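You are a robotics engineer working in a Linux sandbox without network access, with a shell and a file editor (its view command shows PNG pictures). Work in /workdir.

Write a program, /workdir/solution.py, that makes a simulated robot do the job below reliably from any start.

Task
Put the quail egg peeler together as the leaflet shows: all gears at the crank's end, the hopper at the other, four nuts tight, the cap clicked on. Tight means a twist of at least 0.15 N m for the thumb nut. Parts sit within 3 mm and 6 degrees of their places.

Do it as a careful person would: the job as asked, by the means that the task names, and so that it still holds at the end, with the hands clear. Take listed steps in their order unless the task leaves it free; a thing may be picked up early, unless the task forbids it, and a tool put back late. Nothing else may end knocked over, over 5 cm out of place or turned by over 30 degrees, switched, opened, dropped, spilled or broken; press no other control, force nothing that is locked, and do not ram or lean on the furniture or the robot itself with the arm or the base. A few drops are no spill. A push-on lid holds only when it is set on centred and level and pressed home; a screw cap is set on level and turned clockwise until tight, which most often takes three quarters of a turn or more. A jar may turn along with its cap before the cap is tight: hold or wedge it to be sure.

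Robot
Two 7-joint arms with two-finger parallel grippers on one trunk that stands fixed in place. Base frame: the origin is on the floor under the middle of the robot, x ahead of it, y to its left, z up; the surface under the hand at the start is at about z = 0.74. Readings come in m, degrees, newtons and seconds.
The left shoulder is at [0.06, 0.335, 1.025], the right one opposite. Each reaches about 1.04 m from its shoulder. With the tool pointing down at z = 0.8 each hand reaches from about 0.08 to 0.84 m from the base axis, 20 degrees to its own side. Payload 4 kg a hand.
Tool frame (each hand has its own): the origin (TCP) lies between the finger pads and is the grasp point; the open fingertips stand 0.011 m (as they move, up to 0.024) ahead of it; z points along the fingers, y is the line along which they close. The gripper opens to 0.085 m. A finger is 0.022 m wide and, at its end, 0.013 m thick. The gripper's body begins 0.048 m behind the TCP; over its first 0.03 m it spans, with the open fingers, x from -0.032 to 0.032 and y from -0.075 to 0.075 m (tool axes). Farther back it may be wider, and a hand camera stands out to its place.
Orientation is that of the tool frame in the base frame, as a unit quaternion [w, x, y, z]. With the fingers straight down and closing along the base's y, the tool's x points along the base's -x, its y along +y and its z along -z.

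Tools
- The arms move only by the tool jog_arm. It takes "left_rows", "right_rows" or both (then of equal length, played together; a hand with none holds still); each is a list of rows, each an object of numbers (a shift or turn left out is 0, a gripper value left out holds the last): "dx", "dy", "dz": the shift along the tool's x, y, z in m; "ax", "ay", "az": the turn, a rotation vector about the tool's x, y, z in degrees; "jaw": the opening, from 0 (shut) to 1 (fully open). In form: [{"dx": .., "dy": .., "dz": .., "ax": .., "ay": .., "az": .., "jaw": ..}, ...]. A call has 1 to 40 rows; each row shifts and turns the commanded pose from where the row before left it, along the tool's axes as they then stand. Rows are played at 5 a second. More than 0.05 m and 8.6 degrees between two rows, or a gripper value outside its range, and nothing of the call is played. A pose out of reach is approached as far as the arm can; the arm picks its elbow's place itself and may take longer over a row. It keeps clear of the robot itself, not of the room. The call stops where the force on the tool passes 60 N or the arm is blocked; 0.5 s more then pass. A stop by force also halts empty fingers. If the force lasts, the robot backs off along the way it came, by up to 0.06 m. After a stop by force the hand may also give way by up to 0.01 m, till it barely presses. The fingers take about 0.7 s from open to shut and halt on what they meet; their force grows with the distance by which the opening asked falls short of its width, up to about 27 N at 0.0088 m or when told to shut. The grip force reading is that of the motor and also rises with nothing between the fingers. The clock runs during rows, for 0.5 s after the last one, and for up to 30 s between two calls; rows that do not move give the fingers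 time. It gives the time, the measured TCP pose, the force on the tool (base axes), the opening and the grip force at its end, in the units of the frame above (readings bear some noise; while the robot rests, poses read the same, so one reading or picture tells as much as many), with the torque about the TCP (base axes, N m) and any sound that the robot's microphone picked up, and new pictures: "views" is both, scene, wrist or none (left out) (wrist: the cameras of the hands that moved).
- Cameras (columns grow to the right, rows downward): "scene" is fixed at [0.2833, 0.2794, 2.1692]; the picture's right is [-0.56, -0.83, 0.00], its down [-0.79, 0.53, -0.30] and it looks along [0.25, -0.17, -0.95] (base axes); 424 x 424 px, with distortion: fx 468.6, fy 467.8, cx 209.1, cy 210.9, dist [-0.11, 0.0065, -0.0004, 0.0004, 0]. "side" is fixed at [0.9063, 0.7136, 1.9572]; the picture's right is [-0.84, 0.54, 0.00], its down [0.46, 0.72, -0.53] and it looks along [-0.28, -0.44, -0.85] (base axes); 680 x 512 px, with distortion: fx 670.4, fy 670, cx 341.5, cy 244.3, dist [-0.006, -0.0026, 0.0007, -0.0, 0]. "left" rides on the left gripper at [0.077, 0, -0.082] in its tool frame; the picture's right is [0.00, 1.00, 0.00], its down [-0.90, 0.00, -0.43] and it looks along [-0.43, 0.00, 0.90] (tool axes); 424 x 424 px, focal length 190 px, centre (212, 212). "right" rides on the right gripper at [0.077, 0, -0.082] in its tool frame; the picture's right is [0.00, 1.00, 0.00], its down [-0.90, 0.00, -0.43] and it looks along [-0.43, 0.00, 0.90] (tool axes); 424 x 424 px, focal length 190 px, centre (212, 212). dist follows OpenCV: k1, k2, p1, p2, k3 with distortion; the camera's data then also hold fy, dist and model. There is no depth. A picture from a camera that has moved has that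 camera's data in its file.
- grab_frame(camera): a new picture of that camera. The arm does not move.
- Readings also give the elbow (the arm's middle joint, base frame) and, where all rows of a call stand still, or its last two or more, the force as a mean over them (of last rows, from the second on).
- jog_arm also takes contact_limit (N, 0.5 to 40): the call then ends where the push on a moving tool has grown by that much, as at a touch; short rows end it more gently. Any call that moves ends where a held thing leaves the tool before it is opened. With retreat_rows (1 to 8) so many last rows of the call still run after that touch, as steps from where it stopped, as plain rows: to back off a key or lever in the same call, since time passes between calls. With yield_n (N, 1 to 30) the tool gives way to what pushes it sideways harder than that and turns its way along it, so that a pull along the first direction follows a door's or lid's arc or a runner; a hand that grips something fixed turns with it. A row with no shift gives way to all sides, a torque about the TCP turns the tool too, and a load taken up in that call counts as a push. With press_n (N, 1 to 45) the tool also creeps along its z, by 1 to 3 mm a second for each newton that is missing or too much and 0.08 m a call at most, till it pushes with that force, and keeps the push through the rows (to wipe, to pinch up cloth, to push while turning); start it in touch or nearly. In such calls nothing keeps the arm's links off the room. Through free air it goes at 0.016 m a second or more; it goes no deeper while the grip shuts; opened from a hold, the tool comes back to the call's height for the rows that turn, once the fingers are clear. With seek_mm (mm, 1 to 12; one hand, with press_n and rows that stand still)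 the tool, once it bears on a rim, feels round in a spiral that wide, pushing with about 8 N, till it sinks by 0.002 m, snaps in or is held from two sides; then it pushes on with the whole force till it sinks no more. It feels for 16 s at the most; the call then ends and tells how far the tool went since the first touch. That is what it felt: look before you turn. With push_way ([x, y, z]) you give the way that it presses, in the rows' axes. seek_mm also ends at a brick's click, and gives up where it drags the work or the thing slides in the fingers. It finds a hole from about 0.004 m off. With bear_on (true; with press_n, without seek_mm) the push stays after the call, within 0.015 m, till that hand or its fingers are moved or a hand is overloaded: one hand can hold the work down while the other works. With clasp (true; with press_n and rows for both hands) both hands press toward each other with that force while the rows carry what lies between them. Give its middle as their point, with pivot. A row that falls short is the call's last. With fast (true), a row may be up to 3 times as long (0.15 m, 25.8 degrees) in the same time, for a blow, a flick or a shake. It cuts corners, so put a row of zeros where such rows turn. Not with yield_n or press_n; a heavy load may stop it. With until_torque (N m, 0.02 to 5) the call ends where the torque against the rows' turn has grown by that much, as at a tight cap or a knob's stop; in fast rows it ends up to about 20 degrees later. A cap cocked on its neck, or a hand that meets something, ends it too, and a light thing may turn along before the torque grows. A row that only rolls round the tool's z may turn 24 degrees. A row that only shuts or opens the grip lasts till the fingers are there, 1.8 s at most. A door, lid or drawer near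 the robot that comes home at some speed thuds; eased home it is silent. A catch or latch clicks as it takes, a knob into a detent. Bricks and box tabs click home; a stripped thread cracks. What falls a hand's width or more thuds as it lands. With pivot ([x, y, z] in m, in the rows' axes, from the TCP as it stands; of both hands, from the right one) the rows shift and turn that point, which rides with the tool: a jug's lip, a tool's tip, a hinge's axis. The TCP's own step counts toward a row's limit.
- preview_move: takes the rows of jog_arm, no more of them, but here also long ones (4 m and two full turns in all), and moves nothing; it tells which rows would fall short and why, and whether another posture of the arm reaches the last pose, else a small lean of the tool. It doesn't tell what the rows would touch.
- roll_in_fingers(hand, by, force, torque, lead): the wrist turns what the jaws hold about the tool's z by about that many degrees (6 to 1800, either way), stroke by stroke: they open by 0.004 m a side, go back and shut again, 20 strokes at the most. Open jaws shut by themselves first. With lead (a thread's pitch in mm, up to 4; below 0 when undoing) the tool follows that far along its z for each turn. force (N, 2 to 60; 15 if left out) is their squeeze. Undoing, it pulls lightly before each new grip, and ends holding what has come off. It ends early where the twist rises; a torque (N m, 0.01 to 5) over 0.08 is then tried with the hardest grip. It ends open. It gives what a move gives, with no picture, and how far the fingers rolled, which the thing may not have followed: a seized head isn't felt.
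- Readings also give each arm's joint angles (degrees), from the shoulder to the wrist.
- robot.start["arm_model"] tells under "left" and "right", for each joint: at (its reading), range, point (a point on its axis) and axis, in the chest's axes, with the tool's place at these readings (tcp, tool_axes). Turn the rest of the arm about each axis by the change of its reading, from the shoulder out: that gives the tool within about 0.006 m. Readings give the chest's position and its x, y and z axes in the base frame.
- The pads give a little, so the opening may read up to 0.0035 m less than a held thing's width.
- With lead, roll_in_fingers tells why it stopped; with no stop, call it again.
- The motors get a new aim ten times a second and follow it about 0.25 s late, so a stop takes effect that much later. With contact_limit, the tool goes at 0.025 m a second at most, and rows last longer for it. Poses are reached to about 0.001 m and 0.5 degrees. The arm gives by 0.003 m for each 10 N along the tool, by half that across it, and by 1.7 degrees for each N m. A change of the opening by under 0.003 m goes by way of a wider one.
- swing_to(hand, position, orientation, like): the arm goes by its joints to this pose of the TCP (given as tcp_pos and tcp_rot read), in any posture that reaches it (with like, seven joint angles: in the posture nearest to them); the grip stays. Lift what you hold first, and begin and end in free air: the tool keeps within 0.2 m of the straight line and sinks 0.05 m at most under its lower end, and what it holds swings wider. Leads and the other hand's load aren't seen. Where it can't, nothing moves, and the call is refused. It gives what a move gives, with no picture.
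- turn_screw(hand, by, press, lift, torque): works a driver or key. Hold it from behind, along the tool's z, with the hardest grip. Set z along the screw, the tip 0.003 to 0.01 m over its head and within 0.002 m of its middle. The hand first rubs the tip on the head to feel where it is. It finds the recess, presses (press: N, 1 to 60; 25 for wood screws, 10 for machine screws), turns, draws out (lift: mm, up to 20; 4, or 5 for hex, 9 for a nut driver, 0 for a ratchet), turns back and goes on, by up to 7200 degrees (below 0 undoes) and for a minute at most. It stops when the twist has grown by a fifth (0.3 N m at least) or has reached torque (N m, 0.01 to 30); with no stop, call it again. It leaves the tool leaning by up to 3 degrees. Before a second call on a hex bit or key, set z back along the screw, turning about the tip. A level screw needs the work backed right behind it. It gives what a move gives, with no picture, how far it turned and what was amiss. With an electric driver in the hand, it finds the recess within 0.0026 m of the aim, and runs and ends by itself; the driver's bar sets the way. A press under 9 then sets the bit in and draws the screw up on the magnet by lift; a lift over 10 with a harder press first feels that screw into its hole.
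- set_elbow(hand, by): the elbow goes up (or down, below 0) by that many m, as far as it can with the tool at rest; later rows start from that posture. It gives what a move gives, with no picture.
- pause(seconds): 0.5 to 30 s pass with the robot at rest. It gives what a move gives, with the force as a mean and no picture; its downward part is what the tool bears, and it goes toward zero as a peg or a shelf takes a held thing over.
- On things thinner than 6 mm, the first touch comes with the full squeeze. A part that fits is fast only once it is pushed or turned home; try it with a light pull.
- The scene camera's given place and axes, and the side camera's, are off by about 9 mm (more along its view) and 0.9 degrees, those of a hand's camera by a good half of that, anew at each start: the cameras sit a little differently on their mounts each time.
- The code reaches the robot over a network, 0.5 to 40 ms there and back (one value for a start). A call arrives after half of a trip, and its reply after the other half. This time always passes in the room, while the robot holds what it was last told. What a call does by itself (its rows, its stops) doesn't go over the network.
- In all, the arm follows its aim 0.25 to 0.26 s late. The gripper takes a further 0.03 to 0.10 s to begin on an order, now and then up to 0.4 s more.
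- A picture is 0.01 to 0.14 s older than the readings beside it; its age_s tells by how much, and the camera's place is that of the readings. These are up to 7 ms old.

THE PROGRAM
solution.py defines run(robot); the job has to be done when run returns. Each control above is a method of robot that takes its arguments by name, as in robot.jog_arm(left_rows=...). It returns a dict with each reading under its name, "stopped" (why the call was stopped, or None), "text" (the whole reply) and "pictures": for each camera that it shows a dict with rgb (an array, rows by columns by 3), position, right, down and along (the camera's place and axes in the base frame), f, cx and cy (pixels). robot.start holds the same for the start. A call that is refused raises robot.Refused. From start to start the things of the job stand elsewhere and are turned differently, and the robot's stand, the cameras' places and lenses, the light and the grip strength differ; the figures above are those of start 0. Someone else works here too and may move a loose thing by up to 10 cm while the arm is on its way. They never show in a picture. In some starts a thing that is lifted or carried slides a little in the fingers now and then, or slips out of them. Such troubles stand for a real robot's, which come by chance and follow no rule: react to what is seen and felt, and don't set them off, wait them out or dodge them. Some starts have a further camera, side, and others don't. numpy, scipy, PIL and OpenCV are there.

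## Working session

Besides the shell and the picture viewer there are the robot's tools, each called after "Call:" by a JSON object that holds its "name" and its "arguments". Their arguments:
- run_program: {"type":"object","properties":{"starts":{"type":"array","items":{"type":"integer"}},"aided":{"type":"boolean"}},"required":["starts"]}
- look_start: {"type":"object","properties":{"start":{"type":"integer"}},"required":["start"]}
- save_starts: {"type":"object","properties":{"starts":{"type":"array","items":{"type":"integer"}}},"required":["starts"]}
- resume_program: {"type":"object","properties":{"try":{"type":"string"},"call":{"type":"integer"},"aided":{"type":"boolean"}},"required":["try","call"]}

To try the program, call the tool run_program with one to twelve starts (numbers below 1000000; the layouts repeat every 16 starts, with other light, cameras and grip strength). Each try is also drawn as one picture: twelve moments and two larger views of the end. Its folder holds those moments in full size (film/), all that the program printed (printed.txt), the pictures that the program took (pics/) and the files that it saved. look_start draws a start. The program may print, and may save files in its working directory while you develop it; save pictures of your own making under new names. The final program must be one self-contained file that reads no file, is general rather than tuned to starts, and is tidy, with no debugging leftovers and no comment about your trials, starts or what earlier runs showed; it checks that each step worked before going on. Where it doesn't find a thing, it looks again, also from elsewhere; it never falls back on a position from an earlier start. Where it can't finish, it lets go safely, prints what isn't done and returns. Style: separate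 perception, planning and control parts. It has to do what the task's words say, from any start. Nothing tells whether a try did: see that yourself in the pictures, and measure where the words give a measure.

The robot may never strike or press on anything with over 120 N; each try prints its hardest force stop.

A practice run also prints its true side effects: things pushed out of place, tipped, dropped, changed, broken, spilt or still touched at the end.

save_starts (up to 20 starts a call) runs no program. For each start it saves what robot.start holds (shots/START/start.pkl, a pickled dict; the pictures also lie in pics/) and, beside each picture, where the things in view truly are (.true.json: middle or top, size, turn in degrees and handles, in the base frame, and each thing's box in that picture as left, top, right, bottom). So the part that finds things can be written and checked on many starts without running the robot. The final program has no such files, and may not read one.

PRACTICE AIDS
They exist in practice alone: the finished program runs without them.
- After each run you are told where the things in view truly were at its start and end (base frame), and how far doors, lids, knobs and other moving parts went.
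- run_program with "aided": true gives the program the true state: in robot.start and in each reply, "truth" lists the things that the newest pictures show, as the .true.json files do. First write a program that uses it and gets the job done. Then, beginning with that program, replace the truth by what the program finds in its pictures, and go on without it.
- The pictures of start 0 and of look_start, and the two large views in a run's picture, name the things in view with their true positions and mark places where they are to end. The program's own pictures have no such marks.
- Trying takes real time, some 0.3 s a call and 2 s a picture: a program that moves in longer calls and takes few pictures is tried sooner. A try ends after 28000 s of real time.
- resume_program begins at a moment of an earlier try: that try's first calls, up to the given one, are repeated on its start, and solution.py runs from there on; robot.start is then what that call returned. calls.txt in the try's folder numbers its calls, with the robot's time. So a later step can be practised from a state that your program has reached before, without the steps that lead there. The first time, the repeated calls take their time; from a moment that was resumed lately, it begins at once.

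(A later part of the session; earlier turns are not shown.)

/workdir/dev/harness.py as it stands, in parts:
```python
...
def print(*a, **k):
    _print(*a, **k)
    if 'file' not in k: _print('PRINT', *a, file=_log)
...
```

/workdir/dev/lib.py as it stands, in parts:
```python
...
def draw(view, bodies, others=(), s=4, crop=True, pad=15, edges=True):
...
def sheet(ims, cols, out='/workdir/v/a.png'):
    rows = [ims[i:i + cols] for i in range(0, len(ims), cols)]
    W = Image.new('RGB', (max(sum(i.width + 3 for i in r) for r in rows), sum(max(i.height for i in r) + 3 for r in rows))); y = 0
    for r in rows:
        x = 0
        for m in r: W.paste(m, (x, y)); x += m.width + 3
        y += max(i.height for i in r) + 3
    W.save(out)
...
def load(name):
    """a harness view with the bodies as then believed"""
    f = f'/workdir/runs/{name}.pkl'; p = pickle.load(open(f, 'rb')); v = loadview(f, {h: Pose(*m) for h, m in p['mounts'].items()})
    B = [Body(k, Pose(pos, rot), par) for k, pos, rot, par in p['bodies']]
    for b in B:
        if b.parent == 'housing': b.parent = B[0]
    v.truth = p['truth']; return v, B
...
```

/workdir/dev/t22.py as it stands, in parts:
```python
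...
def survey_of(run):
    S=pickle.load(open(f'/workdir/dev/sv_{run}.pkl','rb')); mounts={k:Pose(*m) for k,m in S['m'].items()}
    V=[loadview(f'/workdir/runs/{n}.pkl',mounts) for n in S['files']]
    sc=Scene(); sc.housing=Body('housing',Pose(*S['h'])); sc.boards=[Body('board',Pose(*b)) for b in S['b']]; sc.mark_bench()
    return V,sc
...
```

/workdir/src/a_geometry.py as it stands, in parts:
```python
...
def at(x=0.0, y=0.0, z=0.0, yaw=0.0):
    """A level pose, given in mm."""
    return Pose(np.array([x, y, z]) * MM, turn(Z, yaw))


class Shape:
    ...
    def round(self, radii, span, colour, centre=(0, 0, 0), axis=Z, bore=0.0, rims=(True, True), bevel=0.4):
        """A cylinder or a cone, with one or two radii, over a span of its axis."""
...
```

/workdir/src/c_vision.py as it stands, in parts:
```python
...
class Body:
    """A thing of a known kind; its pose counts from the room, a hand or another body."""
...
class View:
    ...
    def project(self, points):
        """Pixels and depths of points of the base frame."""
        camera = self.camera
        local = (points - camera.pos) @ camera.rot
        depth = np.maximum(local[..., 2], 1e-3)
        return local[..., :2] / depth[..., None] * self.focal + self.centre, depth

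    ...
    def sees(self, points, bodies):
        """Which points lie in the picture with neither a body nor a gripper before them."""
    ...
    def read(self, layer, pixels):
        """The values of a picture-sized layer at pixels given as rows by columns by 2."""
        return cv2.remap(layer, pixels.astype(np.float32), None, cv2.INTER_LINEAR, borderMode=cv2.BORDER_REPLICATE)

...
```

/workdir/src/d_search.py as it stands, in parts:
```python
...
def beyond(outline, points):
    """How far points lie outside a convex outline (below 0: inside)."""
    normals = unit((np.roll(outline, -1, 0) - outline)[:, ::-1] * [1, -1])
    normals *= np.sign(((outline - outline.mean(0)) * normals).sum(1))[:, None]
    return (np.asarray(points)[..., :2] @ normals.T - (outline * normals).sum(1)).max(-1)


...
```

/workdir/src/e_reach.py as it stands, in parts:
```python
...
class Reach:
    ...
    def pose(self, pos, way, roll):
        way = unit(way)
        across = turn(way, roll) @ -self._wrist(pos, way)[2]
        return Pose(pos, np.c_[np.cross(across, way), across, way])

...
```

```bash
cd /workdir && awk '/^TASK 8 /,/^TASK 9 /' runs/019_start35/log.txt | sed -E 's/ j=\[[^]]*\]//' | cut -c1-170 | head -32; awk '/^TASK 18 /,/^TASK 19 /' runs/018_start29/log.txt | sed -E 's/ j=\[[^]]*\]//' | cut -c1-170 | tail -26
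```

```text
TASK 8 fitting the bar (6,) after call 174 t=393 wall 17:06:28
  assignment [481.7, -193.0, 755.8] yaw 89.9 tilt [0.1, 15.5] right cost 5.2 grip [32.0, 0.0, 25.0] tilt 10 skew 0 0s
   [175] t=397.6 15 r [503.9, -148.6, 841.7] w=31.9 F=[-0.2, -0.5, 0.2] Tz=0.01 
   [176] picture v058 lag 1.0
  refit bar 0.88 n=68 [481.0, -193.2, 755.1] yaw 89.7 tilt [1.1, 14.0] moved [-0.8, -0.3, -0.8] [0.9, -1.5, -0.3] true-fit [0.1, 0.3, 1.1] yaw -90.0 tilt 0 0.1s
  refine bar 0.78 [480.0, -192.9, 751.5] yaw 89.7 tilt [1.1, 14.0] true-fit [1.0, -0.0, 4.6] yaw -90.0 tilt 0 0s
   [177] t=399.2 4 r [491.1, -158.0, 800.5] w=31.9 F=[-0.3, -0.7, 0.3] Tz=-0.01 
   [178] t=401.4 8 r [488.5, -162.8, 777.4] w=31.7 F=[0.4, 0.0, 4.6] Tz=0.01 
  feel: False off [2.3, -1.1, 1.1] 
   [179] t=402.5 1 r [488.4, -163.2, 777.1] w=19.3 F=[1.2, -0.6, 4.2] Tz=-0.01 
   [180] t=404.1 5 r [488.0, -163.3, 806.2] w=19.3 F=[-0.2, -0.4, 0.0] Tz=-0.02 
   [181] t=409.3 22 r [508.2, 1.5, 924.6] w=19.3 F=[-0.7, 0.3, -1.3] Tz=-0.03 
   [182] picture v059 lag 1.1
  refit bar 0.75 n=56 in hand moved [2.6, 0.5, 1.8] [0.1, 1.1, 0.1] true-fit [-3.4, 0.8, 6.9] yaw 0.0 tilt 13 0.7s
  watch_housing True [  0.89 359.8 ] [538.4, 85.4, 739.4] yaw -89.3 tilt [-0.1, -0.0] true-fit [-0.6, -0.6, 0.6] yaw -89.0 tilt 0 0s
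   [183] t=411.6 4 r [506.7, -0.2, 873.6] w=19.3 F=[0.5, 0.3, 0.0] Tz=0.02 
   [184] picture v060 lag 0.8
  refit bar 0.72 n=56 in hand moved [-0.1, 0.3, -0.4] [0.0, 0.0, 0.1] true-fit [-2.3, 0.4, 6.1] yaw 1.0 tilt 14 0.9s
  watch_housing True [  0.89 667.6 ] [538.3, 85.4, 739.3] yaw -89.3 tilt [-0.1, -0.0] true-fit [-0.4, -0.5, 0.7] yaw -89.0 tilt 0 1s
   [185] t=413.9 2 r [507.0, 1.2, 874.4] w=19.3 F=[-0.9, -0.1, -1.0] Tz=-0.01 
   [186] t=414.9 2 r [506.7, 0.2, 873.2] w=19.3 F=[-0.7, 0.6, -0.6] Tz=0.01 
   [187] t=416.7 10 r [507.4, 1.4, 859.4] w=18.1 F=[1.6, 0.0, 1.8] Tz=0.02 stopped in row 6 (right hand): the force on the tool changed by as much as was asked; the comma
  feel: True off [0.7, 0.4, 19.1] [84.4, 0.8, 92.2] yaw -89.7 tilt [0.1, 0.3]
   [188] t=421.9 2 r [508.1, 0.2, 837.6] w=18.1 F=[0.1, -0.3, 0.4] Tz=-0.01 the right tool went since the first touch: [0.0016, -0.002, -0.0217] | stopped in row 2 (right
   [189] t=422.9 1 r [508.1, 0.2, 837.6] w=26.0 F=[0.1, 0.6, -0.3] Tz=0.02 
   [190] t=424.8 7 r [501.8, -0.8, 906.8] w=26.0 F=[0.2, 0.2, 0.7] Tz=0.04 
   [191] picture v061 lag 1.2
  watch_housing True [  0.89 421.6 ] [538.0, 85.4, 739.3] yaw -89.3 tilt [-0.1, -0.0] true-fit [-0.2, -0.6, 0.7] yaw -89.0 tilt 0 0s
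  refit bar 0.88 n=65 [85.3, -0.0, 76.1] yaw -90.2 tilt [-0.1, -0.0] moved [-0.3, -1.4, 0.1] [-0.1, -0.0, -0.2] true-fit [-1.0, -0.3, 0.5] yaw 0.0 tilt 3 0.2s
TASK 9 fitting the bar (7,) after call 191 t=425 wall 17:07:04
   [354] picture v097 lag 0.8
  refit nut 0.84 n=40 [584.1, -93.1, 744.7] yaw 4.2 tilt [0.0, -0.0] moved [-0.3, -3.8, -0.0] [0.0, -0.0, -0.0] true-fit [-0.1, 2.1, -4.7] yaw -115.0 tilt 0 0.1s
   [355] t=930.6 3 r [583.6, -94.4, 796.0] w=37.5 F=[0.9, -0.6, 0.3] Tz=0.01 
   [356] t=931.6 2 r [583.9, -92.5, 797.0] w=37.5 F=[0.4, -0.1, -0.7] Tz=0.01 
   [357] t=933.7 8 r [584.0, -92.6, 771.6] w=37.5 F=[0.3, -0.7, -0.2] Tz=0.02 
  feel: False off [-0.1, 0.5, -0.3] 
   [358] t=934.8 1 r [584.1, -92.6, 771.7] w=23.5 F=[0.0, 0.0, 0.2] Tz=-0.02 
   [359] t=936.4 5 r [584.0, -93.2, 802.2] w=23.5 F=[-1.3, 0.2, -1.2] Tz=-0.03 
   [360] t=939.2 11 r [512.7, -61.0, 925.7] w=23.5 F=[0.9, 0.0, -0.1] Tz=-0.04 
   [361] picture v098 lag 0.7
  refit housing 0.69 n=357 [585.8, 21.2, 739.6] yaw 9.5 tilt [0.1, 0.0] moved [1.0, 0.7, 0.1] [0.0, -0.0, 0.0] true-fit [-0.6, 0.4, 0.4] yaw 10.0 tilt 0 1.4s
  refit nut 0.84 n=31 in hand moved [-3.3, 0.2, 6.4] [-0.1, -0.5, 0.0] true-fit [0.6, -0.6, 1.8] yaw -109.0 tilt 0 0.3s
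   [362] t=942.2 4 r [515.2, -62.8, 878.8] w=23.5 F=[0.5, 0.3, 0.2] Tz=-0.01 
   [363] picture v099 lag 0.8
  refit housing 0.73 n=666 [585.7, 21.1, 739.7] yaw 9.6 tilt [0.1, 0.0] moved [-0.0, -0.0, 0.1] [-0.0, -0.0, 0.1] true-fit [-0.6, 0.5, 0.3] yaw 10.0 tilt 0 2.0s
  refit nut 0.85 n=32 in hand moved [0.1, 0.2, 0.0] [0.0, 0.0, 0.0] true-fit [1.2, -1.3, 1.7] yaw -109.0 tilt 0 0.1s
   [364] t=945.3 2 r [514.0, -61.3, 880.1] w=23.5 F=[0.0, 0.8, -0.3] Tz=0.0 
   [365] t=946.2 2 r [515.0, -62.8, 878.6] w=23.5 F=[0.4, 0.7, -0.1] Tz=0.0 
   [366] t=948.0 6 r [514.1, -61.6, 861.6] w=23.5 F=[-2.3, -0.9, 1.7] Tz=-0.02 
  feel: False off [-0.6, 0.8, 1.4] [-85.6, -66.9, 88.5] yaw -0.1 tilt [0.4, 0.3]
   [367] t=948.9 1 r [514.2, -61.7, 860.3] w=31.2 F=[0.3, -0.7, 0.2] Tz=-0.02 
   [368] t=950.8 7 r [514.7, -62.2, 930.9] w=31.2 F=[-0.2, 0.2, 1.0] Tz=0.01 
   [369] picture v100 lag 0.8
  refit housing 0.68 n=363 [586.0, 20.9, 739.7] yaw 9.6 tilt [0.1, 0.0] moved [0.2, -0.2, 0.1] [-0.0, -0.0, 0.0] true-fit [-0.8, 0.7, 0.3] yaw 10.0 tilt 0 1.2s
  refit nut 0.79 n=41 [-85.3, -68.0, 89.8] yaw -0.0 tilt [0.0, 0.0] moved [0.3, -1.1, -0.2] [0.0, 0.0, -0.0] true-fit [-0.3, 0.5, 0.5] yaw -108.0 tilt 0 0.1s
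TASK 19 tightening a nut (11,) after call 369 t=951 wall 16:31:11
```

```bash
cat /tmp/bash_jobs.1000/cd06e1b95868/stdout /tmp/bash_jobs.1000/cd06e1b95868/stderr
```

```text
bar: 22  0.89+ 0.88+ 0.58 0.57 0.52 14s |24  0.85+ 0.84+ 0.61 0.56 0.56 15s |29  0.86+ 0.85+ 0.62 0.62 0.60 16s |32  0.90+ 0.86+ 0.59 0.57 0.49 15s |34  0.89+ 0.89+ 0.66 0.58 0.54 7s |2  0.85+ 0.85+ 0.40 0.39 0.38 10s |7  0.91+ 0.88+ 0.57 0.53 0.50 7s |35  0.86+ 0.85+ 0.48 0.48 0.47 17s |36  0.83+ 0.79+ 0.49 0.42 0.41 15s |37  0.93+ 0.88+ 0.63 0.58 0.56 15s |39  0.92+ 0.61 0.54 0.51 0.51 15s |42  0.90+ 0.88+ 0.56 0.52 0.47 10s |43  0.88+ 0.87+ 0.48 0.45 0.42 10s |13  0.90+ 0.86+ 0.57 0.46 0.44 9s |
basket: 22  0.77+ 4s |24  0.89+ 0.34 0.23 5s |29  0.71+ 0.27 6s |32  0.71+ 0.35 5s |34  0.86+ 0.55 5s |2  0.79+ 0.32 5s |7  0.78+ 0.26 0.25 5s |35  0.84+ 0.49 0.27 0.25 13s |36  0.72+ 0.43 0.27 7s |37  0.90+ 5s |39  0.82+ 0.36 9s |42  0.88+ 5s |43  0.85+ 0.33 4s |13  0.85+ 0.45 3s |
cap: 22  0.73 0.50 8s |24  0.82 0.45 0.27 0.22 11s |29  0.76 9s |32  0.66 8s |34  0.80 0.19 6s |2  0.79 6s |7  0.81 6s |35  0.77 0.34 9s |36  0.72 0.30 10s |37  0.79 0.45 8s |39  0.81 0.62 0.26 13s |42  0.83 0.54 5s |43  0.84 0.17 4s |13  0.81 0.28 5s |
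crank: 22  0.87+ 0.44 0.34 0.33 8s |24  0.94+ 0.31 8s |29  0.60+ 6s |32  0.85+ 0.44 0.41 0.40 8s |34  0.91+ 0.32 4s |2  0.71+ 6s |7  0.85+ 3s |35  0.78+ 0.41 0.40 9s |36  0.75+ 0.43 9s |37  0.90+ 0.45 0.42 9s |39  0.86+ 7s |42  0.92+ 0.55 0.46 0.46 5s |43  0.82+ 0.20 0.18 4s |13  0.85+ 3s |
gear: 22  0.69+ 0.35 0.33 0.26 6s |24  0.83+ 0.47 0.42 0.24 8s |29  0.80+ 0.42 0.34 0.26 7s |32  0.70+ 0.23 0.22 0.19 6s |34  0.85+ 0.31 0.26 0.16 3s |2  0.82+ 0.28 0.27 0.25 4s |7  0.79+ 0.42 0.41 0.39 3s |35  0.81+ 0.48 0.34 7s |36  0.77+ 0.50 0.47 0.46 6s |37  0.83+ 0.48 0.35 0.30 7s |39  0.79+ 0.44 0.42 0.39 6s |42  0.79+ 0.54 0.38 0.37 3s |43  0.81+ 0.20 0.10 3s |13  0.73+ 0.43 0.27 0.27 3s |
hood: 22  0.82+ 0.45 0.42 0.33 20s |24  0.89+ 0.46 0.43 0.40 18s |29  0.85+ 0.41 0.39 17s |32  0.60+ 0.46 0.44 0.44 19s |34  0.88+ 0.47 0.44 0.41 17s |2  0.88+ 0.43 0.41 0.39 9s |7  0.79+ 0.44 0.36 0.36 9s |35  0.83+ 0.44 0.34 0.33 20s |36  0.85+ 0.38 0.33 0.32 17s |37  0.89+ 0.43 0.39 0.34 20s |39  0.79+ 0.37 0.35 0.34 19s |42  0.88+ 0.46 0.43 0.41 11s |43  0.88+ 0.37 0.37 0.35 11s |13  0.87+ 0.47 0.42 0.41 8s |
hopper: 22  0.63+ 0.22 0.17 0.16 5s |24  0.80+ 0.20 0.16 3s |29  0.75+ 0.17 0.15 4s |32  0.69+ 0.27 0.23 0.18 5s |34  0.79+ 0.16 0.13 1s |2  0.77+ 0.25 0.23 2s |7  0.64+ 0.14 0.13 1s |35  0.69+ 2s |36  0.76+ 0.35 0.32 0.31 6s |37  0.75+ 0.28 0.18 0.16 4s |39  0.66+ 0.17 2s |42  0.66+ 0.37 0.24 0.21 3s |43  0.72+ 0.18 0.10 2s |13  0.74+ 0.23 0.14 0.13 2s |
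nut: 22  0.84 0.82+ 0.81+ 0.58+ 0.54 0.51 0.49 14s |24  0.87+ 0.85 0.78+ 0.76+ 0.69 0.64 0.50 16s |29  0.84+ 0.81+ 0.81+ 0.63 0.59 0.48 17s |32  0.92 0.82+ 0.78+ 0.72+ 0.52 0.47 0.45 15s |34  0.91+ 0.89+ 0.87 0.60 0.52 0.50 0.47 7s |2  0.90+ 0.85+ 0.80 0.61 0.60 0.54 0.49 10s |7  0.93 0.92+ 0.91+ 0.86+ 0.50 0.44 0.41 11s |35  0.92+ 0.91+ 0.90 0.85+ 0.52 18s |36  0.89+ 0.89+ 0.83+ 0.81 0.51 0.51 14s |37  0.92 0.90+ 0.88+ 0.86+ 0.63 0.55 0.51 14s |39  0.90+ 0.90+ 0.89+ 0.59 0.53 0.50 0.35 19s |42  0.90+ 0.87 0.73+ 0.64 0.63+ 0.60 0.53 9s |43  0.82+ 0.81+ 0.80 0.73+ 0.53 0.52 0.46 7s |13  0.93+ 0.92+ 0.87+ 0.75 0.61 8s |
plate: 22  0.85+ 0.83+ 0.51 0.46 0.41 17s |24  0.87+ 0.83+ 0.53 0.51 0.47 16s |29  0.86+ 0.84+ 0.50 0.50 0.40 19s |32  0.86+ 0.84+ 0.37 0.31 0.21 20s |34  0.89+ 0.86+ 0.37 0.18 16s |2  0.89+ 0.84+ 0.46 0.15 10s |7  0.90+ 0.90+ 0.48 0.28 0.23 8s |35  0.86+ 0.75+ 0.47 0.27 18s |36  0.89+ 0.87+ 0.51 0.24 0.22 18s |37  0.90+ 0.89+ 0.60 0.44 0.41 19s |39  0.87+ 0.87+ 0.39 0.37 0.35 19s |42  0.89+ 0.86+ 0.57 0.42 0.15 9s |43  0.82+ 0.77+ 0.41 12s |13  0.90+ 0.88+ 0.53 0.50 0.46 8s |
roller: 22  0.81+ 0.79+ 9s |24  0.80+ 0.79+ 8s |29  0.80+ 0.77+ 0.14 6s |32  0.82+ 0.80+ 6s |34  0.81+ 0.81+ 8s |2  0.78+ 0.78+ 4s |7  0.79+ 0.78+ 3s |35  0.79+ 0.77+ 12s |36  0.77+ 0.73+ 6s |37  0.84+ 0.83+ 0.25 0.12 11s |39  0.81+ 0.79+ 0.19 8s |42  0.82+ 0.80+ 0.35 0.19 8s |43  0.80+ 0.78+ 5s |13  0.80+ 0.77+ 0.16 4s |
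worm: 22  0.83+ 0.64 0.47 0.45 14s |24  0.79+ 0.65 0.58 0.41 14s |29  0.82+ 0.71 0.37 0.33 17s |32  0.82+ 0.46 0.34 0.28 15s |34  0.88+ 0.46 0.39 0.37 13s |2  0.79+ 0.48 0.33 0.28 10s |7  0.87+ 0.44 0.24 0.12 6s |35  0.80+ 0.49 0.43 0.35 19s |36  0.82+ 0.68 0.34 0.33 14s |37  0.83+ 0.60 0.53 0.41 19s |39  0.83+ 0.54 0.51 0.43 16s |42  0.88+ 0.69 0.50 0.38 9s |43  0.80+ 0.44 0.30 0.21 9s |13  0.86+ 0.67 0.53 0.42 10s |
```

```bash
cd /workdir && cat > /tmp/t.py <<'EOF'
import pickle,glob,numpy as np
R=[r for f in glob.glob('dev/cand_*.pkl') for r in pickle.load(open(f,'rb'))]
for kind in ('bar','worm','plate','hood','gear','crank','hopper','basket','nut','cap'):
    rows=[r for r in R if r[1]==kind]
    for lab in (1,0):
        g=[r for r in rows if (r[2] or (kind in('nut',) and r[3]>.74) or (kind=='cap' and r[3]>.65))==lab and (lab or r[3]>.45)]
        if not g: continue
        f=np.array([[*r[4],r[6],r[7],r[5]] for r in g])
        q=(np.min if lab else np.max)(f,0)
        print(kind,lab,len(g),'sup',np.round(np.median(f[:,:4],0),2),np.round(q[:4],2),'col',np.round(np.percentile(f[:,4],[0,50,100]),2),'out',np.round(np.percentile(f[:,5],[0,50,100]),2),'n',np.round(np.percentile(f[:,6],[0,50,100])))
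for r in R:
    if r[1]=='nut' and .55<r[3]<.76: print(r[0],r[2],round(r[3],2),np.round(r[4],2),round(r[5]),round(r[6],2),round(r[7],2),np.round(r[8]*1000))
EOF
python /tmp/t.py; cat > /tmp/t2.py <<'EOF'
__name__='x'
exec(open('dev/t22.py').read())
ims=[]
for run,kind,p in (('019_start34','nut',(446,-5,740)),('019_start39','nut',(529,-487,740)),('018_start29','nut',None)):
    V,sc=survey_of(run)
    if p is None: continue
    b=Body(kind,at(*p)); print(run,'beyond',beyond(sc.bench,b.pose.pos))
    for k,v in enumerate(V):
        if v.sees(b.pose([[0,0,.015]]),[])[0]:
            q=v.project(b.pose(b.shape.middle))[0].astype(int); print(k,end=' ')
            ims.append(draw(v,[b],s=150,crop=(max(q[0]-25,0),max(q[1]-25,0),q[0]+25,q[1]+25),edges=False))
sheet(ims,10)
EOF
python /tmp/t2.py
```

```text
bar 1 27 sup [0.9  0.89 0.89 0.89] [0.8 0.8 0.8 0.8] col [0.85 0.94 0.97] out [0.   0.02 0.21] n [244. 310. 548.]
bar 0 35 sup [0.61 0.58 0.58 0.57] [0.79 0.72 0.7  0.7 ] col [0.7  0.89 0.96] out [0.1  0.8  0.99] n [ 32. 191. 465.]
worm 1 14 sup [0.74 0.73 0.74 0.74] [0.7  0.7  0.71 0.71] col [0.76 0.85 0.9 ] out [0.02 0.05 0.07] n [589. 690. 883.]
worm 0 19 sup [0.6  0.58 0.57 0.57] [0.73 0.76 0.77 0.79] col [0.31 0.73 0.92] out [0.15 0.44 0.74] n [  71.  485. 1067.]
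plate 1 28 sup [0.88 0.88 0.88 0.88] [0.76 0.76 0.76 0.76] col [0.85 0.93 0.96] out [0.11 0.21 0.32] n [468. 549. 814.]
plate 0 16 sup [0.54 0.52 0.52 0.51] [0.68 0.66 0.65 0.64] col [0.51 0.86 0.93] out [0.2  0.61 0.88] n [280. 363. 674.]
hood 1 14 sup [0.88 0.88 0.88 0.88] [0.66 0.63 0.62 0.6 ] col [0.91 0.94 0.95] out [0.05 0.19 0.4 ] n [606. 777. 879.]
hood 0 5 sup [0.47 0.47 0.48 0.48] [0.5  0.5  0.49 0.49] col [0.78 0.86 0.95] out [0.22 0.45 0.64] n [527. 652. 691.]
gear 1 14 sup [0.81 0.8  0.8  0.8 ] [0.7  0.7  0.7  0.71] col [0.86 0.91 0.95] out [0.36 0.47 0.57] n [322. 396. 550.]
gear 0 7 sup [0.52 0.52 0.52 0.52] [0.56 0.55 0.55 0.56] col [0.68 0.82 0.87] out [0.37 0.64 0.71] n [166. 224. 290.]
crank 1 14 sup [0.87 0.86 0.87 0.87] [0.73 0.74 0.74 0.74] col [0.59 0.84 0.94] out [0.04 0.13 0.24] n [230. 370. 563.]
crank 0 4 sup [0.59 0.58 0.58 0.58] [0.62 0.62 0.62 0.62] col [0.55 0.64 0.69] out [0.41 0.42 0.42] n [288. 340. 415.]
hopper 1 14 sup [0.86 0.86 0.86 0.86] [0.7  0.69 0.69 0.69] col [0.53 0.67 0.74] out [0.   0.03 0.09] n [234. 347. 442.]
basket 1 14 sup [0.83 0.84 0.84 0.84] [0.73 0.72 0.72 0.72] col [0.76 0.95 0.98] out [0.28 0.38 0.45] n [592. 638. 835.]
basket 0 3 sup [0.53 0.53 0.53 0.53] [0.54 0.56 0.57 0.57] col [0.68 0.77 0.8 ] out [0.5  0.5  0.52] n [615. 701. 783.]
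nut 1 52 sup [0.87 0.87 0.87 0.87] [0.61 0.6  0.6  0.59] col [0.79 0.9  0.96] out [0.01 0.38 0.69] n [108. 208. 351.]
nut 0 37 sup [0.54 0.54 0.54 0.55] [0.7 0.7 0.7 0.7] col [0.71 0.93 0.95] out [0.23 0.92 1.  ] n [ 88. 164. 335.]
cap 1 14 sup [0.82 0.81 0.81 0.81] [0.69 0.67 0.66 0.66] col [0.68 0.89 0.95] out [0.   0.23 0.57] n [185. 227. 311.]
cap 0 4 sup [0.57 0.58 0.58 0.59] [0.63 0.63 0.63 0.62] col [0.65 0.78 0.88] out [0.41 0.71 0.8 ] n [ 19. 153. 194.]
014_start13 False 0.75 [0.77 0.77 0.77 0.76] 122 0.93 0.28 [ 518. -377.  744.]
014_start13 False 0.61 [0.62 0.62 0.62 0.62] 164 0.94 1.0 [599. 422. 752.]
018_start32 True 0.72 [0.76 0.75 0.75 0.75] 184 0.79 0.59 [ 494. -287.  747.]
018_start29 False 0.63 [0.64 0.64 0.64 0.64] 137 0.91 0.32 [ 517. -376.  743.]
018_start29 False 0.59 [0.6 0.6 0.6 0.6] 127 0.91 0.93 [657. 354. 740.]
018_start22 True 0.58 [0.61 0.6  0.6  0.59] 131 0.85 0.39 [410. -40. 739.]
019_start43 True 0.73 [0.75 0.74 0.74 0.73] 179 0.91 0.18 [ 451. -129.  739.]
019_start42 True 0.73 [0.75 0.74 0.74 0.74] 223 0.94 0.43 [ 350. -140.  740.]
019_start42 False 0.64 [0.66 0.66 0.66 0.66] 88 0.93 1.0 [513. 377. 741.]
019_start42 True 0.63 [0.65 0.64 0.64 0.63] 204 0.88 0.45 [ 351. -265.  742.]
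019_start42 False 0.6 [0.62 0.61 0.61 0.6 ] 151 0.92 0.73 [737. 434. 747.]
018_start24 True 0.76 [0.77 0.77 0.77 0.77] 169 0.9 0.53 [434.  -8. 741.]
018_start24 False 0.69 [0.7 0.7 0.7 0.7] 120 0.94 0.92 [547. 424. 755.]
018_start24 False 0.64 [0.66 0.66 0.65 0.65] 124 0.94 1.0 [497. 476. 750.]
019_start39 False 0.59 [0.64 0.65 0.65 0.65] 177 0.74 0.51 [ 529. -488.  739.]
019_start34 False 0.6 [0.6  0.6  0.61 0.61] 166 0.94 1.0 [610. 510. 754.]
019_start37 False 0.63 [0.65 0.64 0.64 0.64] 162 0.94 0.99 [595. 474. 748.]
014_start2 False 0.61 [0.62 0.62 0.62 0.62] 164 0.94 0.91 [545. 416. 748.]
014_start2 False 0.6 [0.61 0.6  0.6  0.6 ] 193 0.95 1.0 [608. 513. 755.]
019_start34 beyond 0.012000004291534416
1 2 6 7 8 11 12 13 14 019_start39 beyond 0.01900000524520873
3 8 9 13 14 
```

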